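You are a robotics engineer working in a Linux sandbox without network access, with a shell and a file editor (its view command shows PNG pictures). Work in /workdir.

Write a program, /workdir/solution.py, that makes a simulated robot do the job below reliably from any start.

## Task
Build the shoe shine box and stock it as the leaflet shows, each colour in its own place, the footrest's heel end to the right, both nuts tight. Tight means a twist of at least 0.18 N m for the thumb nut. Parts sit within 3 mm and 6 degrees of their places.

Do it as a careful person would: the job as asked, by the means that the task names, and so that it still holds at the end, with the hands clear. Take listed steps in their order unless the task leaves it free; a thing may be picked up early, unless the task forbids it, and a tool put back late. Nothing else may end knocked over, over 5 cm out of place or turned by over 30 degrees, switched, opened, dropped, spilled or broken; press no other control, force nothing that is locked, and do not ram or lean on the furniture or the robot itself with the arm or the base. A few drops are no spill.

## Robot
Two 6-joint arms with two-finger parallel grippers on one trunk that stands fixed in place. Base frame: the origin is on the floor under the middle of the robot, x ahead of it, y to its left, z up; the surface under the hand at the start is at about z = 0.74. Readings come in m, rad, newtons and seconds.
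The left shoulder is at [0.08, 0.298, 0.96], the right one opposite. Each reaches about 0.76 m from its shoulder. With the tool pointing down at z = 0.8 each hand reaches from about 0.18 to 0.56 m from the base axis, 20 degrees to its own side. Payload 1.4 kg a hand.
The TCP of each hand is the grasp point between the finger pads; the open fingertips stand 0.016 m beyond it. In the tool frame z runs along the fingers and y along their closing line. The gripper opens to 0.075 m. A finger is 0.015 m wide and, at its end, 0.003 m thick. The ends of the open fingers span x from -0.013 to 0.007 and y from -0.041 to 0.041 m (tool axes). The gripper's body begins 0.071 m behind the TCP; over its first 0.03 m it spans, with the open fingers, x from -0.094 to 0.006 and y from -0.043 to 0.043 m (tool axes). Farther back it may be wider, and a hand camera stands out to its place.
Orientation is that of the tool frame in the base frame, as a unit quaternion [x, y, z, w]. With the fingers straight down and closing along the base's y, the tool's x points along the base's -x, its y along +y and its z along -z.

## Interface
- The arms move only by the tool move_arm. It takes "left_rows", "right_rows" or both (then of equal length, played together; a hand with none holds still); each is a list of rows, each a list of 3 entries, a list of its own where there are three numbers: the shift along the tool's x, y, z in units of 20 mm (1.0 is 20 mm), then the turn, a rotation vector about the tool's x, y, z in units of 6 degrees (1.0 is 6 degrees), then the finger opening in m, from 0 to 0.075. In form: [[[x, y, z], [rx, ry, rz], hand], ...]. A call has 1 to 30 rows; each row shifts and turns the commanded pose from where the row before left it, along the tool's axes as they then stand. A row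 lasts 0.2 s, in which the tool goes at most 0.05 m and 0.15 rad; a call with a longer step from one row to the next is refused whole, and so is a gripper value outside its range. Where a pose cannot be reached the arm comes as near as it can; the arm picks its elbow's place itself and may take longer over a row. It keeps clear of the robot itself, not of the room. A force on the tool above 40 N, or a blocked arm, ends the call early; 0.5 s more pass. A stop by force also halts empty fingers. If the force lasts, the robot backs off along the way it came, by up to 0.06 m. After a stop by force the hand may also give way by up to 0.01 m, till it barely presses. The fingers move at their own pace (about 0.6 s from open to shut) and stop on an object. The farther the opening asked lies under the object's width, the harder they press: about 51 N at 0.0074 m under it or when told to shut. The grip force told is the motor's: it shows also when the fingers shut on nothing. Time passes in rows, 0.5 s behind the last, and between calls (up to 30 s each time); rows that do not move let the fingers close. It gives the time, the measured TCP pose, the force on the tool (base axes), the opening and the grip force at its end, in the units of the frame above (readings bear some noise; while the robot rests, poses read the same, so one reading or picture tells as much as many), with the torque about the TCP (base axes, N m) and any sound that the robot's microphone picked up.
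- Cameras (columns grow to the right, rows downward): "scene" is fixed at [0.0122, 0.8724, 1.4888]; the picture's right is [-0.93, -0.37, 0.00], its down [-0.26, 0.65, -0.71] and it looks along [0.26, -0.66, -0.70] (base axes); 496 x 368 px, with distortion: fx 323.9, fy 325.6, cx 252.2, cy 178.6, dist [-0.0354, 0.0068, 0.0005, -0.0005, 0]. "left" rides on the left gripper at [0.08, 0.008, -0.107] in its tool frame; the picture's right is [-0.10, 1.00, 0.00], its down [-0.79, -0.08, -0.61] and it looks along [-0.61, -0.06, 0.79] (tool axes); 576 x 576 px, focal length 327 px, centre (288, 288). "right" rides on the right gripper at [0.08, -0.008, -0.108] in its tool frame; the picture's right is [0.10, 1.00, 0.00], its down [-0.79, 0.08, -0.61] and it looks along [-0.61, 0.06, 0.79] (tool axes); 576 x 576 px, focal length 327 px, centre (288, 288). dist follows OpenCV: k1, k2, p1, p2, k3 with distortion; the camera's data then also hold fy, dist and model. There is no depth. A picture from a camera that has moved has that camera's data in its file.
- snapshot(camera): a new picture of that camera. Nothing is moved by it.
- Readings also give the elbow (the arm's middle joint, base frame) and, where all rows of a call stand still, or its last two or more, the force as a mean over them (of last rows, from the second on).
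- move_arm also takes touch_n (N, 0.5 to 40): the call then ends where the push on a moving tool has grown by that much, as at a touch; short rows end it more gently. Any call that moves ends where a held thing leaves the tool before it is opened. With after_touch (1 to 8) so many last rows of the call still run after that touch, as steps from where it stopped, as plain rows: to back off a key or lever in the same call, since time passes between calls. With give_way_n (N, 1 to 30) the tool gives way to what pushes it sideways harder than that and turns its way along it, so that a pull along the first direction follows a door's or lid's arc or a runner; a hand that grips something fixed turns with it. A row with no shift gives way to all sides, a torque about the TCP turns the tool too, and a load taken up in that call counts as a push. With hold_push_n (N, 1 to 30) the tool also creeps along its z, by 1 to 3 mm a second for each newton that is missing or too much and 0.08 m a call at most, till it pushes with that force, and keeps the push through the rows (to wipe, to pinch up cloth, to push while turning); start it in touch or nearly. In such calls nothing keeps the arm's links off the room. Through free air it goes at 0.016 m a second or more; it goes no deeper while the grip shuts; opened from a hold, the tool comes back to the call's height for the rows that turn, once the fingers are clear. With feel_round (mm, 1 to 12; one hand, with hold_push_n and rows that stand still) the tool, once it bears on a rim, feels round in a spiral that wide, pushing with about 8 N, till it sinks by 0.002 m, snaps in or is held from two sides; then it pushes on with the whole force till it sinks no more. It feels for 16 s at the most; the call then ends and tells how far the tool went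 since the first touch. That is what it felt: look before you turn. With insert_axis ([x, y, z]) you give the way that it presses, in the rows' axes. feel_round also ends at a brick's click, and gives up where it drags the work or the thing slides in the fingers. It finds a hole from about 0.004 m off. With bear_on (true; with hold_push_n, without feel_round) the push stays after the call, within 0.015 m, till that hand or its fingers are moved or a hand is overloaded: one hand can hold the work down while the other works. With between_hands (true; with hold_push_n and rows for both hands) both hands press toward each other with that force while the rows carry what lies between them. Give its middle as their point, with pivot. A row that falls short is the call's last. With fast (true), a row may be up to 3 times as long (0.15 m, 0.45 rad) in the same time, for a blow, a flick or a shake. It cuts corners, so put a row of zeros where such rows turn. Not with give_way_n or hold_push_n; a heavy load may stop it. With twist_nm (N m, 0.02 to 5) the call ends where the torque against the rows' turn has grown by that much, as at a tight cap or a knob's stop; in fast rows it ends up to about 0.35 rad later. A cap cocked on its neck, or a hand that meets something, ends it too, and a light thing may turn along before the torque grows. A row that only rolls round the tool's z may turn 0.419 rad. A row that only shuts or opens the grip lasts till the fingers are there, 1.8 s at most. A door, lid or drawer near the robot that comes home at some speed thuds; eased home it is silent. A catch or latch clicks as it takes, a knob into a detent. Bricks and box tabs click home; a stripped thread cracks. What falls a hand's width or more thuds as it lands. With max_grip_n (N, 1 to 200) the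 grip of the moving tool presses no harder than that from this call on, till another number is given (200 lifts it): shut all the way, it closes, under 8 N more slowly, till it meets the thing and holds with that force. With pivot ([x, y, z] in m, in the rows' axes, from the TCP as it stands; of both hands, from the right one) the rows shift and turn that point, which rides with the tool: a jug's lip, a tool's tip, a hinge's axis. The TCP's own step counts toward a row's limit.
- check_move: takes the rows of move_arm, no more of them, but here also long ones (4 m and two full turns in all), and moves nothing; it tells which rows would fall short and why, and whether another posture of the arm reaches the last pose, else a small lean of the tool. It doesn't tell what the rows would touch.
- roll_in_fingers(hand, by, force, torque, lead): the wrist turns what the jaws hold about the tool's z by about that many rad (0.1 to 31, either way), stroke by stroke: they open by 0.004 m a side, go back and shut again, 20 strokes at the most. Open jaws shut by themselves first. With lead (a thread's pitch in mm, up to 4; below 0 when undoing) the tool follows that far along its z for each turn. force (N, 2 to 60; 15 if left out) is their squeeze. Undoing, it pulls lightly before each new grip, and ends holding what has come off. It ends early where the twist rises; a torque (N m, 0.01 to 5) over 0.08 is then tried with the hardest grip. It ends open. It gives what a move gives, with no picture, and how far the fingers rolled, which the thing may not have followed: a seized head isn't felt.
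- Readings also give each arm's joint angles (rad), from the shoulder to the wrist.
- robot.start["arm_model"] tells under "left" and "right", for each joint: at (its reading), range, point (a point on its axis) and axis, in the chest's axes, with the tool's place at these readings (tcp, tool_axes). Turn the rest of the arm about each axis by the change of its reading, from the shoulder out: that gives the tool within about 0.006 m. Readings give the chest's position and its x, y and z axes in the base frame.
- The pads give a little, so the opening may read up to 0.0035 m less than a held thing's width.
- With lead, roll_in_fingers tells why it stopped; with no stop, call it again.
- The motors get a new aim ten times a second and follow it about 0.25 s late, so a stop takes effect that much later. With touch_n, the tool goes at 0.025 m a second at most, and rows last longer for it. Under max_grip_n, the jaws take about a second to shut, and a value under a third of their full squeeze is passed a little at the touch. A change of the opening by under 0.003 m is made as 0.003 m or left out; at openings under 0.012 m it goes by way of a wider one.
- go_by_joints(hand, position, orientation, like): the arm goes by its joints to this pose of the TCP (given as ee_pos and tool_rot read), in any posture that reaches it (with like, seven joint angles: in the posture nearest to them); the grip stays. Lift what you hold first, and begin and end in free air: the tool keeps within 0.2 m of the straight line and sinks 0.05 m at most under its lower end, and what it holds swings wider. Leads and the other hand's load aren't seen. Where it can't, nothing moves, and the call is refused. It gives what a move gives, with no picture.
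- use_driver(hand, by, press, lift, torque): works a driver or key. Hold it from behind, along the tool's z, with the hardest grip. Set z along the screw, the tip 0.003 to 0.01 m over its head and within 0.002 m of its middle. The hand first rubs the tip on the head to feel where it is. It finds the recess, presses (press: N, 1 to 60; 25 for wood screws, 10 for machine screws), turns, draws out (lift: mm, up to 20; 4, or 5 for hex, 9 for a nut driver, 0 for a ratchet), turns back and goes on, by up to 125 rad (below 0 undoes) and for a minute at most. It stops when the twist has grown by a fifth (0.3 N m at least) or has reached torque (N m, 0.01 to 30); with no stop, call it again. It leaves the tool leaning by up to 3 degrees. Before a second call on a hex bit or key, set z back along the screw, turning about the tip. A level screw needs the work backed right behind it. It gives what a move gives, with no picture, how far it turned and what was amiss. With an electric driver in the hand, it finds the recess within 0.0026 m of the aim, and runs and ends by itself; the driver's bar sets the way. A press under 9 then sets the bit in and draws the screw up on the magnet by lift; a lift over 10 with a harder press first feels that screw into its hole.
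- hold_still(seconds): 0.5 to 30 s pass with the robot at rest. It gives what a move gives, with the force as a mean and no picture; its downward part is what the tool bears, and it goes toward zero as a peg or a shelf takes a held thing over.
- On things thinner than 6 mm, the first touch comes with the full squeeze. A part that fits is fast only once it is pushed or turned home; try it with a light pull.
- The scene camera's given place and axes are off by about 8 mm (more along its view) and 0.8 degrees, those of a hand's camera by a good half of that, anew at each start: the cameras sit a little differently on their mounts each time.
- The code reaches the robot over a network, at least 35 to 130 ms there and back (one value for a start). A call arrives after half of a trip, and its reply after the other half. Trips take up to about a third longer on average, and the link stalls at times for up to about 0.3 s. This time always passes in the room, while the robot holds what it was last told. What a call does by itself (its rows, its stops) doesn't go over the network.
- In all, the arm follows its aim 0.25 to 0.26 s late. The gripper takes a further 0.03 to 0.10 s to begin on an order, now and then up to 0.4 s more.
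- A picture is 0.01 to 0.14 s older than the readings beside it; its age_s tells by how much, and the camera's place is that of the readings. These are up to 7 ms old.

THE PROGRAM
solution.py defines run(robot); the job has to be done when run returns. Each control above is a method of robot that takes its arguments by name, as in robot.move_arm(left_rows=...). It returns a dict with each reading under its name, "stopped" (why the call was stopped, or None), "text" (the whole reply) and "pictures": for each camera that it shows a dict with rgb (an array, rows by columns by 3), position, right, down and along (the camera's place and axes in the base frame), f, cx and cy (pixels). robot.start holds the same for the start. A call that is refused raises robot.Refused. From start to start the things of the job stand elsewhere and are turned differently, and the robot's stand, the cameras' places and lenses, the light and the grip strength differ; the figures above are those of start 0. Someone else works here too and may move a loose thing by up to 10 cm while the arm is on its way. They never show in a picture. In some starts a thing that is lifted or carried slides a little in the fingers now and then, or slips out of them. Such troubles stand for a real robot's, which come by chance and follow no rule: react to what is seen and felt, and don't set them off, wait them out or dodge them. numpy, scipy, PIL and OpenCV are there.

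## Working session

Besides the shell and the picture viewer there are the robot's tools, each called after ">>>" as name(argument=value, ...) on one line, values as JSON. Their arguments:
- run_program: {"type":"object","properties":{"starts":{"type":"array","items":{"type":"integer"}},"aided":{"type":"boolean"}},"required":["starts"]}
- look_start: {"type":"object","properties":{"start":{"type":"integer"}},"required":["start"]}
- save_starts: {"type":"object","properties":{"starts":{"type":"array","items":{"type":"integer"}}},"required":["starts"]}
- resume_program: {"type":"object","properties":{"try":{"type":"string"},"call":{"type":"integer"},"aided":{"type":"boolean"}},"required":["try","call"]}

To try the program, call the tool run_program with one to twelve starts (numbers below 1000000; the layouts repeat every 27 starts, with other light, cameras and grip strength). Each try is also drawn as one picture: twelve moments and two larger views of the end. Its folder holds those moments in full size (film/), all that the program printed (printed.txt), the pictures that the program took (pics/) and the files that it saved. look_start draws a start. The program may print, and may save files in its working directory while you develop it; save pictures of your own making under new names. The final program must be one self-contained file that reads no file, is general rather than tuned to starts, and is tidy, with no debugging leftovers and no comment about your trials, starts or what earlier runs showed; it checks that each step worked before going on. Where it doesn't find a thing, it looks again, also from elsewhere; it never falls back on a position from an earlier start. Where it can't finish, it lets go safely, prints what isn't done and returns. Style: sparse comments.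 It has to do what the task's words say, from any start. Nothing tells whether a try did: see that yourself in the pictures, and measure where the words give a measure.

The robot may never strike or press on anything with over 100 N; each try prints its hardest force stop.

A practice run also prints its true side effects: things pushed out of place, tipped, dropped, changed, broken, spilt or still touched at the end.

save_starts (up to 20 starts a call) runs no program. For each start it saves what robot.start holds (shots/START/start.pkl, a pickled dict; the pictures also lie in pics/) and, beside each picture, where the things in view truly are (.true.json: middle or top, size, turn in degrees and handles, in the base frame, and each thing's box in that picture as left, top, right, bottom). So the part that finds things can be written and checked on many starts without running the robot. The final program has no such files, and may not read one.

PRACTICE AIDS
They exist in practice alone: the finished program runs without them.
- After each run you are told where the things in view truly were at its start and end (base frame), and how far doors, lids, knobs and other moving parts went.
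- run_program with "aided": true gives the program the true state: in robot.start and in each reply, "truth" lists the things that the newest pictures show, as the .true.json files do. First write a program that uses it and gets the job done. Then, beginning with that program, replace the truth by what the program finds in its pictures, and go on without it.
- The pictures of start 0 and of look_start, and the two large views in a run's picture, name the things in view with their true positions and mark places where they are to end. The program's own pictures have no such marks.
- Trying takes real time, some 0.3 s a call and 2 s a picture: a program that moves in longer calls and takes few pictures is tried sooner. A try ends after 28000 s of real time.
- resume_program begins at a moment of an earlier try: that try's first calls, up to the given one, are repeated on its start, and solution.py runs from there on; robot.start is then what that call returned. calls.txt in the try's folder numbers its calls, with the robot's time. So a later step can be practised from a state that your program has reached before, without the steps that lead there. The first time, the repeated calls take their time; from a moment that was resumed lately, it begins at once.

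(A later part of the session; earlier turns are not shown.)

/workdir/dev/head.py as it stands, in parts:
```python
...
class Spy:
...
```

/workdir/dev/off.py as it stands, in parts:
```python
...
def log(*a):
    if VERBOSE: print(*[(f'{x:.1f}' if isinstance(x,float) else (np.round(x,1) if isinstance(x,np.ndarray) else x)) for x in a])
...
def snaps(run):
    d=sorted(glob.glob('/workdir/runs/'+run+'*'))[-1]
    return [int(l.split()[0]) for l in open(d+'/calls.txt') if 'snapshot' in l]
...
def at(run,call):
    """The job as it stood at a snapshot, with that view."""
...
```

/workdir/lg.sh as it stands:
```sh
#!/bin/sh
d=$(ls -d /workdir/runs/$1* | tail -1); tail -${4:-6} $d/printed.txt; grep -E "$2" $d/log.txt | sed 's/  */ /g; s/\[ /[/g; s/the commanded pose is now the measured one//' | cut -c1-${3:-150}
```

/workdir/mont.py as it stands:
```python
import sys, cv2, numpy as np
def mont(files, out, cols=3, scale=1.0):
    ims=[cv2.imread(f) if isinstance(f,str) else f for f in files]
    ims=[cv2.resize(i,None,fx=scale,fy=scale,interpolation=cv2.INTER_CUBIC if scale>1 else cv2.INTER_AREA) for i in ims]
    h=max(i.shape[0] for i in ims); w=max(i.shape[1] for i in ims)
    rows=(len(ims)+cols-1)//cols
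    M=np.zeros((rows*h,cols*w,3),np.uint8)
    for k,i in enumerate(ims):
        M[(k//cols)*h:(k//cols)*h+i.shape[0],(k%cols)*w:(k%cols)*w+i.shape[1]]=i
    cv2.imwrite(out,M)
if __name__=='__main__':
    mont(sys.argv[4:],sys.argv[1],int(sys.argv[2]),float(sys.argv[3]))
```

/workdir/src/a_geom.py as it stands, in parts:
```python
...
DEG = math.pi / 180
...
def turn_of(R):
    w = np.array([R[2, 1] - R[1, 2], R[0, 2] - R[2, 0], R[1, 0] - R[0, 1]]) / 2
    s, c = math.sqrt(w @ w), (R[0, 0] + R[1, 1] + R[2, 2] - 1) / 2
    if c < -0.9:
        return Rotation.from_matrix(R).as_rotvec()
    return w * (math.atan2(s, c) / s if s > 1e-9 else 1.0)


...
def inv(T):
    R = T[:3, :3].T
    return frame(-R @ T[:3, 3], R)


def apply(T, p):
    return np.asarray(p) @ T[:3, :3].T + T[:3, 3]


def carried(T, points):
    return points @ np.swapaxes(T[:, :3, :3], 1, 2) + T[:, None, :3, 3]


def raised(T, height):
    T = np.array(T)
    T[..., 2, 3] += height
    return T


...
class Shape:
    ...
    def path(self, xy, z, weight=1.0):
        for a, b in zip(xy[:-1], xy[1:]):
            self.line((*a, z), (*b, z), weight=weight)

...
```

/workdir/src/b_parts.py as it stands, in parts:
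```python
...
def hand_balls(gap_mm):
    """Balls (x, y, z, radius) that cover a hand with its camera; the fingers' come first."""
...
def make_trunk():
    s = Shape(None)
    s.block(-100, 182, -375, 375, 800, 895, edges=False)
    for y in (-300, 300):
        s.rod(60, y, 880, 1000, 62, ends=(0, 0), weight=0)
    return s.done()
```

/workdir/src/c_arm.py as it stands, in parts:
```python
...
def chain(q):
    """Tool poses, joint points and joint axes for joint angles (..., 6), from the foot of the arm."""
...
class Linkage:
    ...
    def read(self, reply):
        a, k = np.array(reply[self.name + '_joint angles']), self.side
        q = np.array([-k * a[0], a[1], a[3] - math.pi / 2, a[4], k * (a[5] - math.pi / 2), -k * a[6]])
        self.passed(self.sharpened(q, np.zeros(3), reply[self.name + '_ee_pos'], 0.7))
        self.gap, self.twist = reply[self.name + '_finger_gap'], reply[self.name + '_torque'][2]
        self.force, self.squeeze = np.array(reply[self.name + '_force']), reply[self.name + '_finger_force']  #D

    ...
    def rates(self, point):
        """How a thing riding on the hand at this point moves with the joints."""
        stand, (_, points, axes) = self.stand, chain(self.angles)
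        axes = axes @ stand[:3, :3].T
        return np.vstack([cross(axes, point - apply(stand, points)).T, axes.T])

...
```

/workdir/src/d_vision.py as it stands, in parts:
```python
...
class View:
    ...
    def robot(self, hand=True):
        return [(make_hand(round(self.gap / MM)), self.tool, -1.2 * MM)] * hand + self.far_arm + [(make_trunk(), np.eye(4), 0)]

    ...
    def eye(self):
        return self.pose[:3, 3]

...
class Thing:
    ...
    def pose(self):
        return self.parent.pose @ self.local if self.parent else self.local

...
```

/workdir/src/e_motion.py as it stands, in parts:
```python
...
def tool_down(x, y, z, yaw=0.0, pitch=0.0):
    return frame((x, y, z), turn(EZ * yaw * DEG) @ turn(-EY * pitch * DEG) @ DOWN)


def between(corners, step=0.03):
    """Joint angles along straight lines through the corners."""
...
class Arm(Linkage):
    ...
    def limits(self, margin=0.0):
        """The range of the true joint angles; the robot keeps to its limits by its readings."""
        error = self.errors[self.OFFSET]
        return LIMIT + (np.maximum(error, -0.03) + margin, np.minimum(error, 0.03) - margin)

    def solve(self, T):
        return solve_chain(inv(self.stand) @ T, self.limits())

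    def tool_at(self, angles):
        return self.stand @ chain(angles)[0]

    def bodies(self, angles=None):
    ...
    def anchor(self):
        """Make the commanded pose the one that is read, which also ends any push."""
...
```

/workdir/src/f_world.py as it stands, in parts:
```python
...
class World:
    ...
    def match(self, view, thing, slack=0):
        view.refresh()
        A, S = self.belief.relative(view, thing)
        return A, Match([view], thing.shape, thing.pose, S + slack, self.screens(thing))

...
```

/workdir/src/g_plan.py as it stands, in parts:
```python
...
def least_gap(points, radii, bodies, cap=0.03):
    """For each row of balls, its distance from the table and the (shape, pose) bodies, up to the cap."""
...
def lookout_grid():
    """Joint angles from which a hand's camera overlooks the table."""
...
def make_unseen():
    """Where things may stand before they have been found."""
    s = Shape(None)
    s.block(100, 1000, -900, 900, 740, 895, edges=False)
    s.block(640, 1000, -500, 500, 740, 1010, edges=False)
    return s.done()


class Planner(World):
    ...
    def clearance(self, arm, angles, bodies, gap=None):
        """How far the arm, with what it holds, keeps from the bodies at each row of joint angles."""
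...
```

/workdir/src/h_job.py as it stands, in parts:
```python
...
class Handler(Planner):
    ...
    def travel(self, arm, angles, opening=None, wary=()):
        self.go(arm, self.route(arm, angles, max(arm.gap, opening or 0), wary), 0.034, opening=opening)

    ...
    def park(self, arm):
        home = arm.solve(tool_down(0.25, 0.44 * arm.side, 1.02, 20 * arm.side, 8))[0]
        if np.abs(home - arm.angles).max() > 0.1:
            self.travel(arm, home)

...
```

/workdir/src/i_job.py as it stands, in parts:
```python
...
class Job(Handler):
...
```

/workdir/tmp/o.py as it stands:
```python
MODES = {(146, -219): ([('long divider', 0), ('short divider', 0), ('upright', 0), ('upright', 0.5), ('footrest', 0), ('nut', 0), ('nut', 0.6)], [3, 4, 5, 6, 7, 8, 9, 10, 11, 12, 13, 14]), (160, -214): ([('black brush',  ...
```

View /workdir/tmp/a.png

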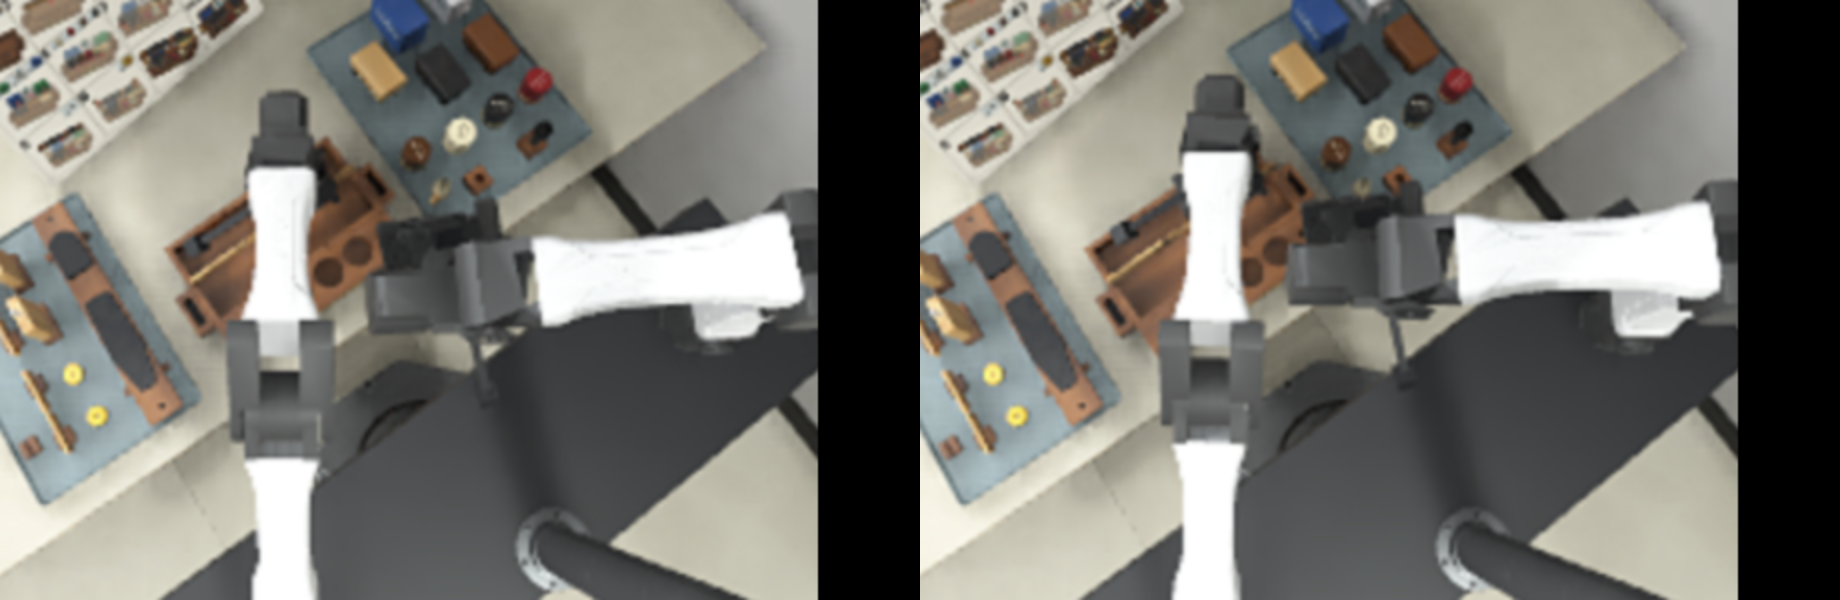

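```bash
cd /workdir; ./lg.sh 021_start1 "PLAN|TROUBLE|REFIT|RESULT|DROP| own|low|tried|wriggled|felt| down|seen|said|TIGHT|touched" 130 1 | grep -v find | head -150
```

```text
654 calls 2582s
[50] PLAN long divider 2.1 left [-1. 0. 22.9] 5.0 7.0 (0, 0) False False
[57] DROP long divider [491. 492.8 782.2]
[59] TROUBLE fitting the long divider dropped
[70] PLAN long divider 2.1 left [0. 0. 23.] 5.0 0.0 (0, 0) False False
[80] own [1.2 0.3 36.9 -0. -4.6 -3.8]
[83] low [1. 0.4 36.9 0.1 -4.4 -4.1]
[91] tried [-0.1 -1.1 28.2 -9.9 12.9 0.6] [-2. 0. 0.1]
[92] wriggled [0.1 -1.8 18.2 -7.7 6.1 -2.8] [-1. -0.2 -1.5]
[93] down [0.7 -0.7 -0.6 -4.8 3.1 -2.1] [0. -0.5 3.1]
[95] seen [-1. -0.2 -0. -9.1 6.7 -0.7]
[100] REFIT long divider q 0.61 -> 0.84 [2.6 -0.4 -2.5 38.4 -104.4 2.4]
[100] RESULT long divider [-0.6 1.2 0.2 65.2 1.4 3.3]
[100] PLAN short divider 1.9 left [14. 0. 30.9] 5.0 7.0 (5, 0) False False
[106] DROP short divider [414.9 453.2 786.4]
[108] TROUBLE fitting the short divider dropped
[120] PLAN short divider 2.0 left [-14. 0. 30.9] 5.0 7.0 (5, 0) False False
[130] own [0.3 0.7 38.1 1.1 -3.1 1.5]
[133] low [0.3 0.7 37.8 0. -2.4 1.1]
[140] tried [1.2 1.2 32.6 -12.4 2. 2.3] [-0.9 0.2 5.2]
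[141] wriggled [-1.2 -0.1 18. -7.9 3.7 1.8] [-3.9 2.7 -0.6]
[142] down [0.3 0.6 1.1 -1. -1.9 -0.3] [-1.4 1.2 0.8]
[144] seen [0.4 0.7 1.1 -9.8 -9.5 -0.4]
[149] RESULT short divider [1.8 0.9 0.2 -0.4 -56. -1.3]
[149] PLAN short divider 1.1 left [-38.6 0. 29.6] 5.0 35.0 (5, 0) [560. 180. 740.] False
[163] PLAN short divider 2.1 left [-15. 0. 24.] 5.0 0.0 (0, 0) False False
[174] own [0.7 -0.7 36.3 -1.6 0.7 -1.3]
[177] low [0.5 -0.7 36.4 -1.9 0.7 -0.7]
[183] tried [-0.9 -0.6 26.2 -7.1 5.8 1.3] [-1.8 0.3 -0.2]
[184] wriggled [-0.2 -0.1 20.1 -5.9 2.7 -1.8] [2.9 -0.2 -0.1]
[185] down [0.2 0.8 0.7 -1.1 0.2 -0.4] [2.4 -1.2 2.1]
[187] seen [0. -0.3 0.8 -5.9 5.2 4.1]
[192] RESULT short divider [1.5 0.8 0.1 1.1 -40.5 1.4]
[201] PLAN upright 1.8 left [0. 3.8 87.1] 16.0 28.0 (0, 0) False False
[208] DROP upright [510.7 402.3 783.3]
[210] TROUBLE fitting the upright dropped
[212] PLAN upright 2.3 left [-0. 4. 85.9] 14.8 27.4 (0, 0) False False
[214] REFIT upright q 0.26 -> 0.75 [-1.5 2.8 -40.2 31.4 105.9 9.1]
[216] low [-3.9 -1.7 27.5 -11.5 12.9 -3.2]
[227] tried [-1.2 -1.8 26.2 -16.3 13. -0.1] [2.9 -3.5 3.4]
[228] wriggled [3.3 1.2 26.3 5.8 -9.8 -0.6] [-0.9 0.5 1.3]
[230] said move_arm the left tool went since the first touch: [-0.0036, -0.0092, -0.0004]
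[231] felt [15.8 2.9 26.9 48.2 -35.6 1.7] [-0.4 0.4 -0.7]
[233] seen [16. 0.3 27.2 20.1 -43.2 3.2]
[237] own [-1.6 -2.4 32.5 -12.4 3.2 -2. ]
[239] REFIT upright q 0.33 -> 0.83 [-7.6 1.1 2.8 10.5 -6.1 9.6]
[240] low [-3.5 -9.7 35.3 -5.5 14.9 10.2]
[251] tried [-1.5 -2.1 28.6 -13.2 12.3 -3.1] [-0.1 0.6 2.3]
[252] wriggled [4.6 3.5 29.1 11.2 -12.8 -7.9] [1.8 -2. 2.5]
[254] said move_arm the left tool went since the first touch: [-0.0001, 0.0005, -0.0005]
[255] felt [7.4 11.7 29.1 83. -35.4 -1.6] [-0.6 2. 1.1]
[257] REFIT upright q 0.56 -> 0.74 [-10.9 -2.3 -4.2 -17.7 161. -30. ]
[257] seen [9.5 1.6 26.8 -64.5 -49.2 -36.4]
[261] own [-2.3 -2.4 31.5 -10.8 4.7 -2.2]
[263] REFIT upright q 0.51 -> 0.89 [0.7 1. 1.8 10.3 -57.8 14. ]
[264] low [-3.1 -1.5 33.4 48.9 12. 14.2]
[275] tried [-2.2 -0.5 23.6 45.7 25.9 0.2] [0.2 2.5 -1. ]
[276] down [-1.3 1.3 1.2 9.2 1.5 2.9] [-1.2 2. -0.3]
[278] seen [0.1 1.1 0.8 13.8 -9.7 -6.2]
[281] RESULT upright [-0.4 1.2 -0.1 15.2 3.1 -10.4]
[281] PLAN upright 1.9 left [0. 2.9 87.5] 16.0 21.0 (0, 0) False False
[283] TROUBLE fitting the upright the upright is not where it was
[293] PLAN upright 1.9 left [8.1 0. 37.3] 50.0 120.0 (5, 0) [372.2 107. 970. ] True
[300] DROP upright [484.3 299.6 877.9]
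[302] TROUBLE fitting the upright dropped
[313] PLAN upright 1.8 left [9.4 0. 70. ] 50.0 90.0 (-5, 0) [390.7 146.7 886.9] True
[330] PLAN upright 2.3 right [-6.2 0. 109.7] 49.2 45.0 (0, 0) [320. 220. 740.] False
[337] PLAN upright 2.1 left [0. 0. 88.] 16.0 0.0 (0, 0) False False
[348] low [-0.1 0.1 33.9 -2.3 -1. -0.1]
[356] tried [-0.3 -0.2 23.1 -15. 2.9 0.5] [-0.7 0. -1.6]
[357] down [0.8 0.8 -0.1 0.1 -0.4 -3. ] [0.9 0.2 2.7]
[359] seen [0.1 0.6 0.1 2. -3.5 -2.2]
[362] RESULT upright [0.3 0.3 -0. 5.8 -2.4 0.6]
[362] PLAN footrest 2.0 left [-1. 0. 10.9] 50.0 7.0 (0, 0) False False
[368] DROP footrest [472.9 323.8 786.9]
[370] TROUBLE fitting the footrest dropped
[381] PLAN footrest 1.9 left [-1. 0. 10.9] 50.0 7.0 (0, 0) False False
[391] low [-0.9 -0.7 26.9 -8.5 8.9 -1.5] [153.2 0. 148.8] [-153.2 0. 148.8]
[402] tried [-1. -0.6 19.4 -27.3 13.1 2.2] [3.5 -1.7 -0.8]
[403] wriggled [-1.1 -1.1 15.2 -8.3 5.8 -0.3] [0.5 -0.2 -1.8]
[404] down [0.1 0.1 -0.1 0.5 0.4 0.4] [1.5 -1.4 0.4]
[406] seen [-0.6 0.3 -0.3 0.9 -0.1 -0.6]
[409] RESULT footrest [-0.4 0.3 -0.3 -3.3 -1. 1.1]
[409] PLAN nut 1.8 left [0. 0. 19.] 25.0 0.0 (0, 0) False False
[415] DROP nut [360.5 395.6 785.4]
[417] TROUBLE fitting the nut dropped
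[428] PLAN nut 1.9 left [0. 0. 19.] 25.0 0.0 (0, 0) False False
[438] low [-0.2 0.1 12.8 -2.4 0.5 0. ] [-153.4 -0. 149. ]
[444] tried [-0.6 -0.9 2.9 -25.2 11.3 0. ] [0.4 -0.2 0. ]
[445] down [-0.6 -0.1 -0.1 -1.7 2. 0. ] [1.3 -1.1 3.2]
[447] seen [-1. 0.3 -0. 3.3 14.5 -0. ]
[450] RESULT nut [-0.6 -0.1 0.2 -0.7 38.1 0. ]
[504] said move_arm stopped in row 4 (left hand): the torque grew by the amount asked; 
[514] TIGHT
[515] PLAN nut 1.5 left [-1. -3.6 18.1] 25.0 28.0 (0, 0) False False
[523] DROP nut [512.8 153.5 891.1]
[524] said move_arm heard: thud
[525] TROUBLE fitting the nut dropped
[536] PLAN nut 1.2 left [2.6 9.7 8.7] 25.0 75.0 (0, 0) False False
[546] low [-1.3 -1.6 9.1 -8.7 13.9 0. ] [153.4 0.5 148.9]
[554] tried [-0.2 -0.4 6.7 5.6 -0.5 0. ] [0.3 0.6 -0.2]
[555] wriggled [3.4 3.4 6.6 11. -30.3 0. ] [-0.6 -2.5 1.3]
[557] seen [3. 4.2 7.1 9.1 -34.7 0. ]
[557] touched [3.5 5.7 7.8 9. -34.7 0. ]
[561] own [-3.1 0.2 8. -5.7 12.7 0. ]
[564] low [-2.4 -0.4 8.3 -4.7 13.1 0. ] [152.2 -0.1 148.3]
[572] tried [0.4 0.6 5.4 -7.6 8. 0. ] [-0.5 0.4 -0.9]
[573] wriggled [0.7 0.4 -0.1 -1.4 -4.8 0. ] [-0.5 1. 0. ]
[575] seen [0.4 -0.3 0.2 -3.5 -5.1 0. ]
[578] RESULT nut [-0.9 -0.2 -0.8 3.7 -1.1 0. ]
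[632] said move_arm stopped in row 4 (right hand): the torque grew by the amount asked; 
[642] TIGHT
```

```bash
cd /workdir; ./lg.sh 021_start2 "PLAN|TROUBLE|REFIT|RESULT|DROP| own|low|tried|wriggled|felt| down|seen|said|INSPECT" 110 1 | grep -v find | head -190
```

```text
841 calls 2556s
[62] PLAN long divider 2.0 left [-1.9 0. 22.8] 5.0 14.0 (0, 0) False False
[72] own [-2. 1.1 37.5 1. 4.1 6.5]
[74] REFIT long divider q 0.71 -> 0.83 [1.1 -0.7 0.2 2.4 -56.9 5. ]
[75] low [-1.2 2.3 37.6 65.7 4. 11.8]
[79] tried [0.3 -0.1 30.5 51.1 -1.7 -1.6] [2.3 -2.4 -0.2]
[80] wriggled [0.6 0.5 18.6 6.6 1.6 2.6] [4.6 -2.4 -0.3]
[81] down [-0.2 0.5 7.4 5.8 1.9 4.1] [-1.4 1. 2.8]
[82] down [0.3 0.8 -2.1 6.4 -1.2 0.9] [-1.6 0. 8.9]
[84] seen [-0. -0.1 -0.2 -24.1 -2.1 -0.6]
[89] RESULT long divider [0.3 -0.5 -0.2 4.1 -0.7 -0.1]
[89] PLAN short divider 1.9 left [-29. 0. 30.9] 5.0 7.0 (0, 0) False False
[99] own [-1.2 -0.1 33.6 -2.1 2.8 0.6]
[102] low [-1.2 -0.3 34.2 -4.9 2.7 0.3]
[105] tried [-0.6 -0.9 25.6 -12.7 2.6 -0.1] [-0.4 1.8 -0.3]
[106] wriggled [-0.3 -0.6 19.6 0.7 3. 0.2] [0.5 0.6 -0.2]
[107] down [-0.3 -0.3 0. 1.2 2.7 2.2] [0. -0.9 -0.5]
[109] REFIT short divider q 0.84 -> 0.96 [2. 0.1 -6.5 8. -148.8 9.3]
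[109] seen [0. 1.9 -6.3 151.5 2. 10.2]
[114] REFIT short divider q 0.62 -> 0.88 [-1.3 -0.2 7.1 -42.6 142.5 -3.4]
[114] RESULT short divider [0.7 0.9 0.7 5.1 -60. 6.2]
[114] PLAN short divider 1.6 left [11.2 0. 30.1] 5.0 28.0 (5, 0) False False
[125] own [-1. 0.6 36.2 -1.8 0.8 4. ]
[127] REFIT short divider q 0.61 -> 0.91 [2.7 0.7 1.5 17.9 -64.3 -7.8]
[128] low [-1.7 3.4 37.7 63. 17.3 -3.9]
[132] tried [1. 1. 33. 47.8 4.3 0.8] [-3. 0.6 1.5]
[133] wriggled [0.8 -1.3 19.9 -4.8 4.4 -4. ] [1. 0.2 -1.3]
[134] down [0.4 0.1 5.8 1.5 3.6 -2.1] [-2.7 1.3 5.4]
[135] down [0.2 0.2 3.8 1.1 4.8 -3.7] [-6.8 2.1 13.3]
[137] REFIT short divider q 0.80 -> 0.94 [0.1 -0.7 -7.2 -6. -31.7 14.1]
[137] seen [0.3 0.4 -0.8 29.3 -2. 10.7]
[142] RESULT short divider [1.5 1.8 0.2 3. -53.4 6.1]
[142] PLAN black brush 1.4 right [-5.4 0. 48.4] 48.0 42.0 (0, 0) False False
[149] DROP black brush [532.5 -261.2 778.1]
[151] TROUBLE fitting the black brush dropped
[162] PLAN black brush 1.4 right [-5.4 0. 48.4] 48.0 42.0 (0, 0) False False
[172] low [1.1 -1.9 34.6 -2.6 -6.5 1.8]
[174] tried [1.6 -2.5 27.2 -8.5 -11.3 1.9] [3.6 2.4 0. ]
[176] REFIT black brush q 0.69 -> 0.92 [0.9 -11.6 -8.7 -255.5 -18.3 -0.9]
[189] seen [5.7 -3.9 1.6 -16.8 -12.8 -1.5]
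[193] own [1.6 1.1 36.8 -0.3 -4.4 -5.5]
[195] REFIT black brush q 0.33 -> 0.82 [0.2 7.1 9.9 235.4 7. -1.3]
[196] low [-5.6 1.7 46.7 3.8 230. -7. ]
[201] tried [3.1 -2.1 23.5 -18.7 -18.1 -2.6] [-4.1 -2.1 -1.3]
[213] seen [0.4 0. 0.2 -10.7 3.2 -0.4]
[216] RESULT black brush [-0.6 -0.1 -0.2 13.3 30.5 15.2]
[216] PLAN brown brush 1.8 right [-14.9 0. 50. ] 48.0 21.0 (0, 0) False False
[227] low [-0.1 -0.6 36.8 2.1 0.4 -0.2]
[229] tried [0.6 -2.2 23.8 -12.3 -10.4 0.6] [1. 0.4 0.2]
[237] seen [-0.7 1.2 0.5 -1.2 -10.8 -1.7]
[240] RESULT brown brush [-1.6 0.4 -0.1 8.6 5.1 2.6]
[240] PLAN natural brush 2.0 right [1.9 -0. 50.3] 48.0 14.0 (0, 0) False False
[251] low [0.6 0.1 35.2 -1.1 -1.8 1.1]
[253] tried [1.2 -2.3 25.9 -13.6 -9.7 2.7] [1.1 0.4 -0.7]
[261] seen [0.4 -0. 0. -1.2 -1.7 -2.4]
[264] RESULT natural brush [0.5 0. -0.1 1.4 -1.4 -2.8]
[264] PLAN blue carton 0.9 right [32.4 -0. 53.9] 48.0 42.0 (0, 0) [620. 40. 740.] False
[271] DROP blue carton [602.5 -150.1 872.8]
[273] TROUBLE fitting the blue carton dropped
[284] PLAN blue carton 2.3 right [-26.2 0. 7.7] 48.0 150.0 (0, 0) [374.5 -100. 923.7] True
[300] PLAN blue carton 2.0 left [1. -0.1 49.4] 47.0 0.6 (0, 0) False False
[304] low [0.7 -0.2 38.7 1.7 -2.4 -0.5]
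[306] tried [-0.9 -3.8 22.4 -19.5 6.3 -0.3] [4. -1.3 -0.7]
[312] seen [1.1 -0.5 -1.5 -5.9 -11.9 -3.4]
[315] RESULT blue carton [-0.4 -0.2 -0.3 0.2 -4.9 -4.1]
[315] PLAN flask 1.4 right [-5.4 0. 47.9] 48.0 42.0 (0, 0) False False
[322] DROP flask [626.9 -349.7 767.2]
[324] TROUBLE fitting the flask dropped
[326] PLAN flask 2.1 right [-5.8 0.1 49.1] 47.5 42.6 (0, 0) False False
[328] REFIT flask q 0.20 -> 0.83 [0.6 -0.1 -24.4 38. -8.4 -2.2]
[328] TROUBLE fitting the flask the flask cannot be put in as it is held
[331] PLAN flask 2.3 right [-3.3 -0. 73.7] 47.5 40.5 (0, 0) [540. -180. 744.] False
[338] PLAN flask 1.4 right [-5.4 0. 47.9] 48.0 42.0 (0, 0) False False
[348] low [2.9 -4.4 29.1 -2. -9.7 0.9]
[359] tried [4. -4.8 30.8 -22.4 -17.1 -1.8] [-2.9 -1.5 0. ]
[361] seen [2.6 -4.3 30.5 -16.9 -23.6 1.9]
[365] own [0.5 -6.2 31.2 -12.2 -10. 8. ]
[368] low [0.7 -6.1 31.3 -11.7 -9.6 6.7]
[379] tried [1.5 -6.5 30.4 -26.1 -6.6 5.5] [6.4 3.1 0.8]
[381] seen [2.2 -5.5 30.9 -25.3 -7.9 2.7]
[385] own [3.9 -5. 30.7 -14.9 -10.7 -0.2]
[388] low [4.3 -5. 30.7 -15.8 -10.2 -2.3]
[399] tried [3.8 -5.1 31.1 -26.8 -21.5 -1.8] [0.1 0.2 -0.7]
[401] seen [3.7 -3.5 30.3 -25.5 -24.8 -0.6]
[405] own [3.2 -5. 30.6 -19.2 -12.6 1. ]
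[408] low [3.6 -4.9 30.7 -18.7 -12.9 0.5]
[419] tried [4. -3.5 23. -14.1 -13.1 -5.6] [-5.7 -2.3 -1.6]
[434] seen [3.1 -4.1 1.5 -10.7 -13.9 0.6]
[438] own [4.4 -4. 32.1 -10.8 -13.6 -2.1]
[441] low [4.4 -3.9 31.7 -11.2 -13.4 -3.1]
[452] tried [4.5 -4.2 30.6 -22.3 -20. -3. ] [3.8 1.9 -0.1]
[454] seen [3.8 -3.5 30.4 -21.2 -24.1 -0.9]
[455] TROUBLE fitting the flask the flask does not go in
[458] PLAN flask 2.2 right [-4.3 -0. 50.6] 47.8 42.3 (0, 0) False False
[462] low [2.5 -1.9 35.6 -5.3 -6.9 -1. ]
[467] tried [3. -2.8 24.3 -19.8 -15. -0.8] [-4.9 -2.9 -2.5]
[482] seen [1.6 -1.6 0.8 -3.1 -8. -0.4]
[485] RESULT flask [1.3 -1.4 0.2 4. -7.9 -8. ]
[485] PLAN green carton 1.5 right [-15.8 0. 49.1] 48.0 28.0 (0, 0) False False
[487] TROUBLE fitting the green carton the green carton is not where it was
[497] PLAN green carton 1.9 right [32.7 -18.5 32. ] 64.0 90.0 (0, 0) [258.5 93.6 891.5] True
[503] TROUBLE fitting the green carton the green carton was missed
[513] PLAN green carton 2.0 right [-32.7 -18.5 32. ] 64.0 90.0 (0, 0) [369.5 93.8 971.3] True
[531] PLAN green carton 2.3 left [31.8 -0.1 47.8] 47.5 28.2 (0, 0) [620. 100. 740.] False
[538] PLAN green carton 1.6 left [15.8 -0. 49.1] 48.0 28.0 (0, 0) False False
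[551] TROUBLE fitting the green carton the box had moved
[553] PLAN green carton 2.2 left [14.1 -0.1 52.5] 47.3 28.2 (0, 0) False False
[557] low [-0.9 -1.7 31.7 -8.4 6.5 2.4]
[561] tried [-1.3 0.4 25.3 -12.4 7.8 -1.9] [-3.6 1.5 -1.3]
[573] seen [0.6 -1.8 -0. -18.4 -7.5 -6.2]
[576] RESULT green carton [-1.1 -2.3 -0.1 3.8 5.4 -1.9]
[576] PLAN green carton 1.2 right [-1.9 0. 61.8] 48.0 14.0 (0, 0) False False
[588] low [3. -1.4 29.3 -9.2 -12.1 -4.3]
[596] tried [3.2 -3.8 21.3 -28.5 -17.7 0.9] [-2.7 -1.3 -1.9]
[606] seen [1.1 0.3 -0.5 -2.8 -4.1 0.6]
[609] RESULT green carton [0.8 0.3 -0.1 1.6 -0.3 0.6]
[609] PLAN black jar 2.0 right [-2.8 -0.7 39.5] 40.0 21.0 (0, 0) False False
[615] DROP black jar [441.8 -293.9 786.6]
[617] TROUBLE fitting the black jar dropped
[629] PLAN black jar 2.0 right [-2.8 -0.7 39.5] 40.0 21.0 (0, 0) False False
[639] low [1.8 1. 19.5 -2. -6.2 0. ]
[645] tried [1.5 -1.1 13.4 -20.2 -8.1 0. ] [-1.2 -2. -1. ]
[646] down [-0.1 -0. 1.9 1.4 0.5 -0. ] [1.6 1.6 3. ]
[648] seen [-0. 0.3 1.3 2.4 2.6 -0. ]
[651] RESULT black jar [-0.2 0.4 -0. -15.2 -22.1 0. ]
[651] PLAN brown jar 2.1 right [0.7 0.7 39.9] 40.0 7.0 (0, 0) False False
[661] low [1.1 -0.2 23.1 -0.1 -3.8 0. ]
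[666] tried [1.1 -1.5 9.1 -7.6 -7.7 0. ] [4.4 3.2 -1.6]
[667] down [-0. 0.4 -0.5 0.8 -0.7 0. ] [0.9 0.9 2.5]
[669] seen [0.2 1.1 -0.1 8.3 -11.4 0. ]
[672] RESULT brown jar [-0.2 0.3 -0. 1.4 -5.4 0. ]
[672] PLAN oxblood jar 2.2 right [0. 0. 40.] 40.0 0.0 (0, 0) False False
[679] DROP oxblood jar [456.4 -159. 827.2]
[681] TROUBLE fitting the oxblood jar dropped
[692] PLAN oxblood jar 2.2 right [0. 0. 40.] 40.0 0.0 (0, 0) False False
[702] low [0.6 0.2 23. 2. -2.5 0. ]
[706] tried [1.7 -2.1 11.5 -14.2 -10.8 0. ] [-1.5 -1.8 -1.3]
[707] down [-0.5 0.4 0.7 -2.2 1. 0. ] [2.9 1.5 3.5]
[709] seen [-0.6 0.1 0.7 -5.5 4.7 0. ]
[712] RESULT oxblood jar [0.2 -0.1 0. -16.1 -19.3 0. ]
[712] PLAN neutral jar 2.2 right [0. 0. 40.] 40.0 0.0 (0, 0) False False
[722] low [-1.2 -0.1 23.5 2.9 1.9 -0. ]
[731] tried [0.5 -1.5 11.5 -10. -11.6 0. ] [0. 0.2 -1.1]
[732] down [-1.3 0.5 0.3 0. 0.3 -0. ] [1.3 2.2 3.8]
[734] seen [-0.1 0.5 0.4 1. -2.9 0. ]
[737] RESULT neutral jar [0.6 0.2 -0. -11.6 -30.5 0. ]
[737] PLAN black dauber 1.8 right [-2.7 -2.7 69.1] 24.0 28.0 (0, 0) False False
[743] DROP black dauber [379.8 -306.8 789. ]
[745] TROUBLE fitting the black dauber dropped
[757] PLAN black dauber 1.8 right [-1. 3.6 69.1] 24.0 28.0 (0, 0) False False
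[768] low [-1. -0.7 36.2 1.9 4.1 -0. ]
[774] tried [-0.2 -0.3 20.9 2.7 -2.7 0. ] [-2.3 -4.2 -0.8]
[775] down [-0.7 1. 0.1 8. 3.6 -0. ] [2.6 4.4 1.8]
[777] seen [-1.3 0.5 -0.4 7.2 4.2 -0. ]
[780] RESULT black dauber [-1. 0.4 -0.1 7.7 11.4 -0. ]
[780] PLAN natural dauber 2.2 right [0. 0. 70.] 24.0 0.0 (0, 0) False False
[787] DROP natural dauber [396.5 -72.9 828.9]
[789] TROUBLE fitting the natural dauber dropped
[800] PLAN natural dauber 2.2 right [0. 0. 70.] 24.0 0.0 (0, 0) False False
[810] low [1.1 -1. 33.8 1.1 0.8 -0. ]
[814] tried [0.8 -1.4 21.8 -9.2 -5.6 0. ] [-0.7 -0.8 -0.3]
[815] down [-0.3 0.3 0.4 -1.5 0.2 0. ] [0.8 -0.2 2.2]
[817] seen [0.3 -0. 0.4 -2.6 -1.4 0. ]
[820] RESULT natural dauber [0.4 0.2 -0. 2.7 1.1 -0. ]
[830] INSPECT flask 0.81 n 300 [1.2 -1.5 0.3 -4. 0.5 -5.5]
[830] INSPECT black brush 0.67 n 230 [-0.2 -0.4 0.4 -3.2 14.2 3.4]
[830] INSPECT brown brush 0.82 n 256 [-1.2 0.7 0.2 -1.1 19.4 5.6]
[830] INSPECT natural brush 0.85 n 256 [0. -0.2 0.1 9.1 -6.3 4.7]
[830] INSPECT blue carton 0.89 n 371 [-0.8 -0.7 -0.2 -6.6 -3.9 -5.2]
[830] INSPECT green carton 0.90 n 371 [0.9 0.1 -0.3 -4. -3.4 1.3]
[830] INSPECT black jar 0.77 n 159 [0. -0.2 0.4 -29.5 -20.8 0. ]
[830] INSPECT brown jar 0.65 n 163 [0.2 0.2 0.4 -12.2 -21.9 0. ]
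[830] INSPECT oxblood jar 0.72 n 156 [0.4 -0.2 0.4 -21. -23.2 0. ]
[830] INSPECT neutral jar 0.86 n 135 [-0.2 0.3 0.3 -8.8 -9.7 0. ]
[830] INSPECT natural dauber 0.85 n 86 [0.2 -0.4 -0. -5.8 3.4 0. ]
[830] INSPECT black dauber 0.67 n 99 [-0.4 -0.5 2. 1.8 27.8 -0. ]
[840] INSPECT flask 0.81 n 300 [1.1 -1.5 0.4 -4. 2.6 -3.9]
[840] INSPECT black brush 0.65 n 227 [-0. -1. 0.1 -19.4 15.5 3.7]
[840] INSPECT brown brush 0.78 n 255 [-1.3 0.5 0.2 -3.1 22.9 7.5]
[840] INSPECT natural brush 0.86 n 251 [0. -0.4 0.1 4.3 -8.4 2.8]
[840] INSPECT blue carton 0.88 n 372 [-0.6 -0.7 -0. -6.2 -3.1 -4.8]
[840] INSPECT green carton 0.89 n 371 [0.9 -0. -0.3 -4.7 -3. 1. ]
[840] INSPECT black jar 0.74 n 159 [0.4 -0.4 0.5 -29.4 -26.4 0. ]
[840] INSPECT brown jar 0.66 n 163 [0.4 -0.1 0.6 -19.1 -25.2 0. ]
[840] INSPECT oxblood jar 0.72 n 162 [0.4 -0. 0.3 -18.6 -23.2 0. ]
[840] INSPECT neutral jar 0.83 n 138 [-0.3 0.2 0.4 -9.6 -7.2 0. ]
[840] INSPECT natural dauber 0.79 n 90 [0.4 -0. 0. 0.7 1.4 -0. ]
[840] INSPECT black dauber 0.74 n 99 [-1.7 -0.4 0.8 -4.3 28.2 0. ]
```

```bash
cd /workdir; export OMP_NUM_THREADS=1 OPENBLAS_NUM_THREADS=1; cat > tmp/t.py <<'E'
import sys,re; sys.path.insert(0,'dev')
exec(open('dev/off.py').read())
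np.set_printoptions(precision=2)
for run in ('021_start2','021_start1'):
  for l in open(f'runs/{run}/log.txt'):
    m=re.match(r'\[(\d+)\] (low|own) (\[.*?\])',l)
    if not m: continue
    c=int(m[1])
    if c not in snaps(run): continue
    job,view=at(run,c); arm=view.arm; part=arm.held
    lim=arm.limits(); room=np.minimum(arm.angles-lim[0],lim[1]-arm.angles)
    J=arm.rates(apply(part.pose,part.shape.middle)); Jp=np.kron(np.eye(2), job.box.pose[:3, :3].T)@arm.rates(part.pose[:3,3])
    d=Jp@(-J[2]/np.array([80,80,80,20,10,10]))
    print(c,part.name,m[3],arm.name,arm.angles,f'room {room.min():.3f} j{room.argmin()}','perN',np.round(d*1e3,1))
E
python3 tmp/t.py
```

```text
72 long divider [-2.   1.1 37.5  1.   4.1  6.5] left [-0.5   0.95 -0.46  0.96 -0.22  1.  ] room 0.606 j3 perN [-1.1 -1.8 -3.5 -8.1  4.9  0. ]
99 short divider [-1.2 -0.1 33.6 -2.1  2.8  0.6] left [-0.58  1.08 -0.7   1.13  0.06 -0.62] room 0.440 j3 perN [-1.2 -1.8 -3.9 -8.2  5.6  0. ]
125 short divider [-1.   0.6 36.2 -1.8  0.8  4. ] left [-0.46  0.66  0.1   0.37  0.24 -0.46] room 1.197 j3 perN [ -1.3  -2.9  -3.7 -11.5   4.7  -0.7]
172 black brush [ 1.1 -1.9 34.6 -2.6 -6.5  1.8] right [ 0.74  1.15 -0.82  0.73  0.57 -0.72] room 0.411 j2 perN [  3.1  -1.9  -6.4  -8.9 -14.1  -3. ]
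193 black brush [ 1.6  1.1 36.8 -0.3 -4.4 -5.5] right [ 0.68  0.99 -0.4   0.27  0.76 -0.63] room 0.766 j4 perN [  3.3  -2.   -7.1 -10.8 -15.1  -5.2]
227 brown brush [-0.1 -0.6 36.8  2.1  0.4 -0.2] right [ 0.69  1.12 -0.86  1.11  0.31 -0.9 ] room 0.360 j2 perN [ 2.1 -1.8 -4.6 -8.  -9.3 -0.6]
251 natural brush [ 0.6  0.1 35.2 -1.1 -1.8  1.1] right [ 0.6   0.97 -0.58  1.07  0.22 -1.  ] room 0.428 j3 perN [ 1.2 -1.9 -3.6 -8.1 -5.1 -0. ]
304 blue carton [ 0.7 -0.2 38.7  1.7 -2.4 -0.5] left [-0.4   1.01 -0.66  1.24  0.    1.13] room 0.325 j3 perN [ 0.1 -1.8 -3.4 -8.6 -0.4  0. ]
348 flask [ 2.9 -4.4 29.1 -2.  -9.7  0.9] right [ 0.56  1.19 -0.88  0.88  0.61 -0.93] room 0.337 j2 perN [  2.7  -2.2  -5.9  -9.9 -12.2  -2.6]
365 flask [  0.5  -6.2  31.2 -12.2 -10.    8. ] right [ 0.56  1.2  -0.91  0.9   0.63 -0.93] room 0.310 j2 perN [  2.7  -2.1  -5.9  -9.7 -12.3  -2.6]
385 flask [  3.9  -5.   30.7 -14.9 -10.7  -0.2] right [ 0.55  1.2  -0.91  0.9   0.63 -0.93] room 0.312 j2 perN [  2.7  -2.1  -5.9  -9.6 -12.3  -2.6]
405 flask [  3.2  -5.   30.6 -19.2 -12.6   1. ] right [ 0.55  1.21 -0.92  0.9   0.63 -0.93] room 0.300 j2 perN [  2.7  -2.1  -5.9  -9.5 -12.3  -2.6]
438 flask [  4.4  -4.   32.1 -10.8 -13.6  -2.1] right [ 0.55  1.2  -0.91  0.9   0.62 -0.93] room 0.307 j2 perN [  2.7  -2.1  -5.9  -9.7 -12.2  -2.6]
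462 flask [ 2.5 -1.9 35.6 -5.3 -6.9 -1. ] right [ 0.55  1.19 -0.9   0.89  0.63 -0.92] room 0.316 j2 perN [  2.7  -2.1  -6.   -9.9 -12.3  -2.7]
557 green carton [-0.9 -1.7 31.7 -8.4  6.5  2.4] left [-0.52  1.21 -1.04  1.13 -0.41  0.93] room 0.171 j2 perN [-2.4 -1.9 -5.2 -8.6 10.6  1.2]
588 green carton [  3.   -1.4  29.3  -9.2 -12.1  -4.3] right [ 0.4   1.13 -0.82  1.22  0.21  1.93] room 0.158 j5 perN [  2.5  -1.9  -5.   -8.2 -11.   -0.5]
639 black jar [ 1.8  1.  19.5 -2.  -6.2  0. ] right [ 0.92  1.1  -0.74  0.86 -0.02  0.09] room 0.478 j2 perN [ 2.3 -2.  -4.8 -8.5 -9.6 -0. ]
661 brown jar [ 1.1 -0.2 23.1 -0.1 -3.8  0. ] right [ 0.72  1.06 -0.66  1.16  0.14  1.72] room 0.330 j3 perN [  2.5  -0.9  -4.3  -3.6 -11.5  -0.2]
702 oxblood jar [ 0.6  0.2 23.   2.  -2.5  0. ] right [ 0.7   0.98 -0.54  1.15 -0.02  1.44] room 0.339 j3 perN [ 1.8 -1.  -3.5 -4.4 -8.2 -0. ]
722 neutral jar [-1.2 -0.1 23.5  2.9  1.9 -0. ] right [ 0.75  0.95 -0.49  1.1   0.01 -0.6 ] room 0.387 j3 perN [ 0.5 -1.4 -3.  -6.6 -2.4 -0. ]
768 black dauber [-1.  -0.7 36.2  1.9  4.1 -0. ] right [ 0.98  1.17 -1.01  0.94 -0.08  0.12] room 0.211 j2 perN [  2.7  -2.2  -5.6  -9.5 -11.5   0.2]
810 natural dauber [ 1.1 -1.  33.8  1.1  0.8 -0. ] right [ 0.68  0.81 -0.35  1.13  0.   -0.67] room 0.363 j3 perN [ 0.3 -1.4 -2.7 -6.5 -1.3 -0. ]
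80 long divider [ 1.2  0.3 36.9 -0.  -4.6 -3.8] left [-0.66  0.97 -0.46  1.08 -0.    0.86] room 0.405 j3 perN [-0.4 -1.5 -3.  -7.2  1.7  0. ]
130 short divider [ 0.3  0.7 38.1  1.1 -3.1  1.5] left [-0.61  1.07 -0.71  1.12  0.06 -0.66] room 0.367 j3 perN [-1.3 -0.9 -3.4 -4.4  6.5  0.2]
174 short divider [ 0.7 -0.7 36.3 -1.6  0.7 -1.3] left [-0.44  0.97 -0.47  1.1  -0.01 -0.49] room 0.393 j3 perN [-0.9 -0.6 -2.7 -2.8  4.6 -0. ]
216 upright [ -3.9  -1.7  27.5 -11.5  12.9  -3.2] left [-0.94  0.82 -0.56  0.95  0.43 -0.91] room 0.540 j3 perN [ -2.4  -3.2  -5.  -11.4   9.3  -1.8]
237 upright [ -1.6  -2.4  32.5 -12.4   3.2  -2. ] left [-0.96  0.8  -0.52  0.92  0.46 -0.91] room 0.569 j3 perN [ -2.4  -3.3  -5.1 -11.7   9.5  -2. ]
261 upright [ -2.3  -2.4  31.5 -10.8   4.7  -2.2] left [-1.    0.74 -0.36  0.76  0.6  -0.92] room 0.711 j0 perN [ -2.4  -3.6  -5.5 -12.9   9.7  -3.1]
348 upright [-0.1  0.1 33.9 -2.3 -1.  -0.1] left [-0.24  0.55  0.01  1.04 -0.02 -0.3 ] room 0.452 j3 perN [-0.6 -0.8 -2.  -3.8  2.7 -0.1]
391 footrest [-0.9 -0.7 26.9 -8.5  8.9 -1.5] left [-0.66  0.69 -0.36  1.19 -0.11  0.85] room 0.304 j3 perN [-0.5 -1.  -2.8 -6.7  3.8 -0.1]
438 nut [-0.2  0.1 12.8 -2.4  0.5  0. ] left [-0.38  0.36  0.11  1.12 -0.04  1.4 ] room 0.375 j3 perN [ 0.1 -1.3 -2.2 -7.7 -0.4 -0. ]
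546 nut [-1.3 -1.6  9.1 -8.7 13.9  0. ] left [-1.08  0.58  0.38 -0.52  0.82 -0.32] room 0.627 j0 perN [ -1.8  -1.5  -6.4 -10.1  16.5  -4.5]
561 nut [-3.1  0.2  8.  -5.7 12.7  0. ] left [-1.08  0.58  0.4  -0.53  0.82 -0.32] room 0.627 j0 perN [ -1.8  -1.5  -6.4 -10.2  16.5  -4.6]
```

```bash
cd /workdir; cat mk.sh dev/full.py dev/drop.py dev/modes.py; cat > dev/meet.py <<'E'


def run(robot):
    job = Job(Spy(robot)); rng = np.random.default_rng(1); out = []
    for arm in job.arms: arm.anchor()
    fixed = [(make_unseen(), np.eye(4)), (make_trunk(), np.eye(4))]
    def gap(arm, path, bodies):
        T, joints, _ = chain(path); balls = hand_balls(75)
        links = [joints[:, 2] + k * (joints[:, 3] - joints[:, 2]) for k in np.linspace(0, 1, 6)]
        points = np.concatenate([carried(T, balls[:, :3]), np.stack(links, 1)], 1)
        return least_gap(apply(raised(arm.stand, 1), points), np.r_[balls[:, 3], [0.045] * len(links)], [(s, raised(P, 1)) for s, P in bodies], 0.2)
    def ask(arm, path):
        poses = chain(np.vstack([arm.aim, path]))[0]
        rows = [[(D[:3, 3] / 0.02).tolist(), (turn_of(D[:3, :3]) / (6 * DEG)).tolist(), 0.075] for D in (inv(a) @ b for a, b in zip(poses[:-1], poses[1:]))]
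        try: return robot.check_move(**{arm.name + '_rows': rows})['text']
        except robot.Refused as e: return 'refused ' + str(e)
    arm, still = job.right, job.left
    for a in job.arms: a.errors[:] = 0
    job.travel(arm, arm.solve(tool_down(0.3, -0.33, 1.0, 0, 10))[0])
    for pose in ([-0.58, 0.7, -0.1, 0.2, 0, 0.9], [-0.9, 0.5, -0.1, 0.9, 0.3, -0.9], [-0.3, 0.6, 0.0, 0.7, -0.4, 0], [-1.1, 0.3, 0.1, 0.5, 0.6, 1.5], [-0.7, 0.2, 0.5, -0.5, -0.7, 0]):
        pose = np.array(pose)
        if job.clearance(still, pose[None], fixed)[0] < 0.01: print('skip', pose); continue
        job.travel(still, pose)
        n = 0
        while n < 90:
            goal = rng.uniform(*arm.limits(0.1)); goal[0] = rng.uniform(0.4, 1.4)
            if n % 2: goal = lookout_grid()[rng.integers(len(lookout_grid()))].copy(); goal[0] = 1.5
            path = between(np.array([arm.aim, goal]), 0.01)
            g = gap(arm, path, still.bodies())
            if g.min() > 0.0 or g[0] < 0.15: continue
            i, j = np.argmax(g < 0.15), min(np.argmax(g < 0) + 4, len(path) - 1)
            if job.clearance(arm, path[:j], [(make_trunk(), np.eye(4))]).min() < 0.02: continue
            sel = path[np.r_[np.linspace(0, i, 5)[1:-1], np.linspace(i, j, 27)].astype(int)]
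            out.append((still.q.copy(), sel, ask(arm, sel))); n += 1
    job.park(still)
    grid = lookout_grid()
    tools = arm.tool_at(grid)
    grid = grid[(tools[:, 1, 3] < 0) & (job.clearance(arm, grid, [(make_trunk(), np.eye(4))]) > 0.02) & (tools[:, 0, 3] < 0.27)]
    for k in rng.choice(len(grid), 150):
        sel = np.linspace(arm.aim, grid[k], 16)[1:]
        out.append((still.q.copy(), sel, ask(arm, sel)))
    pickle.dump(out, open('meet.pk', 'wb'))
    for o in out[:3]: print(o[2][-600:])
E
./mk.sh dev/meet.py
```

```text
#!/bin/sh
cd /workdir; cat src/[a-z]_*.py dev/head.py "$@" > solution.py; python3 -m py_compile solution.py && wc -l solution.py
_run = run
def run(robot):
    _run(Spy(robot)); print(CALLS[0], 'calls', f'{time.time() - T0:.0f}s')
_run = run
def run(robot):
    key = round(robot.start['left_ee_pos'][0] * 500), round(robot.start['right_ee_pos'][1] * 500)
    mode = min(MODES, key=lambda k: abs(k[0] - key[0]) + abs(k[1] - key[1]))
    drops, skip = MODES[mode] if abs(mode[0] - key[0]) + abs(mode[1] - key[1]) < 2 else ([], [])
    print('drops', drops)
    global STEPS, STOCKED
    STEPS = [s for i, s in enumerate(STEPS) if i not in skip]; STOCKED -= sum(i < 15 for i in skip)
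    pick, install = Job.pick, Job.install
    def dropping(self, part, leg):
        pick(self, part, leg)
        if drops and drops[0][0] == part.name and not hasattr(part, 'dropped'):
            part.dropped = True; arm = leg.arm; f = drops.pop(0)[1]
            if f:
                goal = self.lifted(arm, arm.solve(self.end @ leg.twin @ inv(part.local))[0], 0.06)
                path = between([arm.angles, *self.route(arm, goal, arm.gap)])
                self.go(arm, path[1:int(len(path) * f)], 0.034)
            log('DROP', part.name, part.pose[:3, 3] * 1e3)
            arm.grip(arm.gap + 0.006); arm.grip(0); arm.gap = min(arm.gap, 0.001)
            raise Trouble('dropped')
    def going(self, name, seat, depth):
        self.end = self.box.pose @ seat
        try: install(self, name, seat, depth)
        except Lost as e:
            log('FAIL', e); print('FAIL', e); save(f'fail{CALLS[0]}', self)
            if name in ('upright', 'footrest', 'nut', 'long divider'): raise
            self.wind_up(); global STOCKED
            STEPS.remove([s for s in STEPS if s[0] == name and abs(s[1] * MM - seat[0, 3]) < 1e-6][0]); STOCKED -= 1
    Job.pick, Job.install = dropping, going
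    _run(Spy(robot)); print(CALLS[0], 'calls', f'{time.time() - T0:.0f}s')
import pickle,sys
M={}
for s,v in eval(sys.argv[1]).items():
    st=pickle.load(open(f'/workdir/shots/{s}/start.pkl','rb')); M[round(st['left_ee_pos'][0]*500),round(st['right_ee_pos'][1]*500)]=v
open('/workdir/tmp/o.py','w').write(f'MODES = {M}\n'); print(M.keys())
2631 solution.py
```

>>> run_program(starts=[4])

```text
start 4: the simulator could not run this start; take another
```

```bash
cd /workdir; ls -la runs | tail -3; ls runs/022* 2>/dev/null; tail -5 runs/022*/log.txt runs/022*/calls.txt 2>/dev/null | cut -c1-400
```

```text
drwxr-xr-x  4 agent agent 4096 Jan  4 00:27 021_start2
drwxr-xr-x  4 agent agent 4096 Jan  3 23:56 021_start4
drwxr-xr-x  4 agent agent 4096 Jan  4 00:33 022_start4
log.txt
pics
printed.txt
solution.py
states.pk
```

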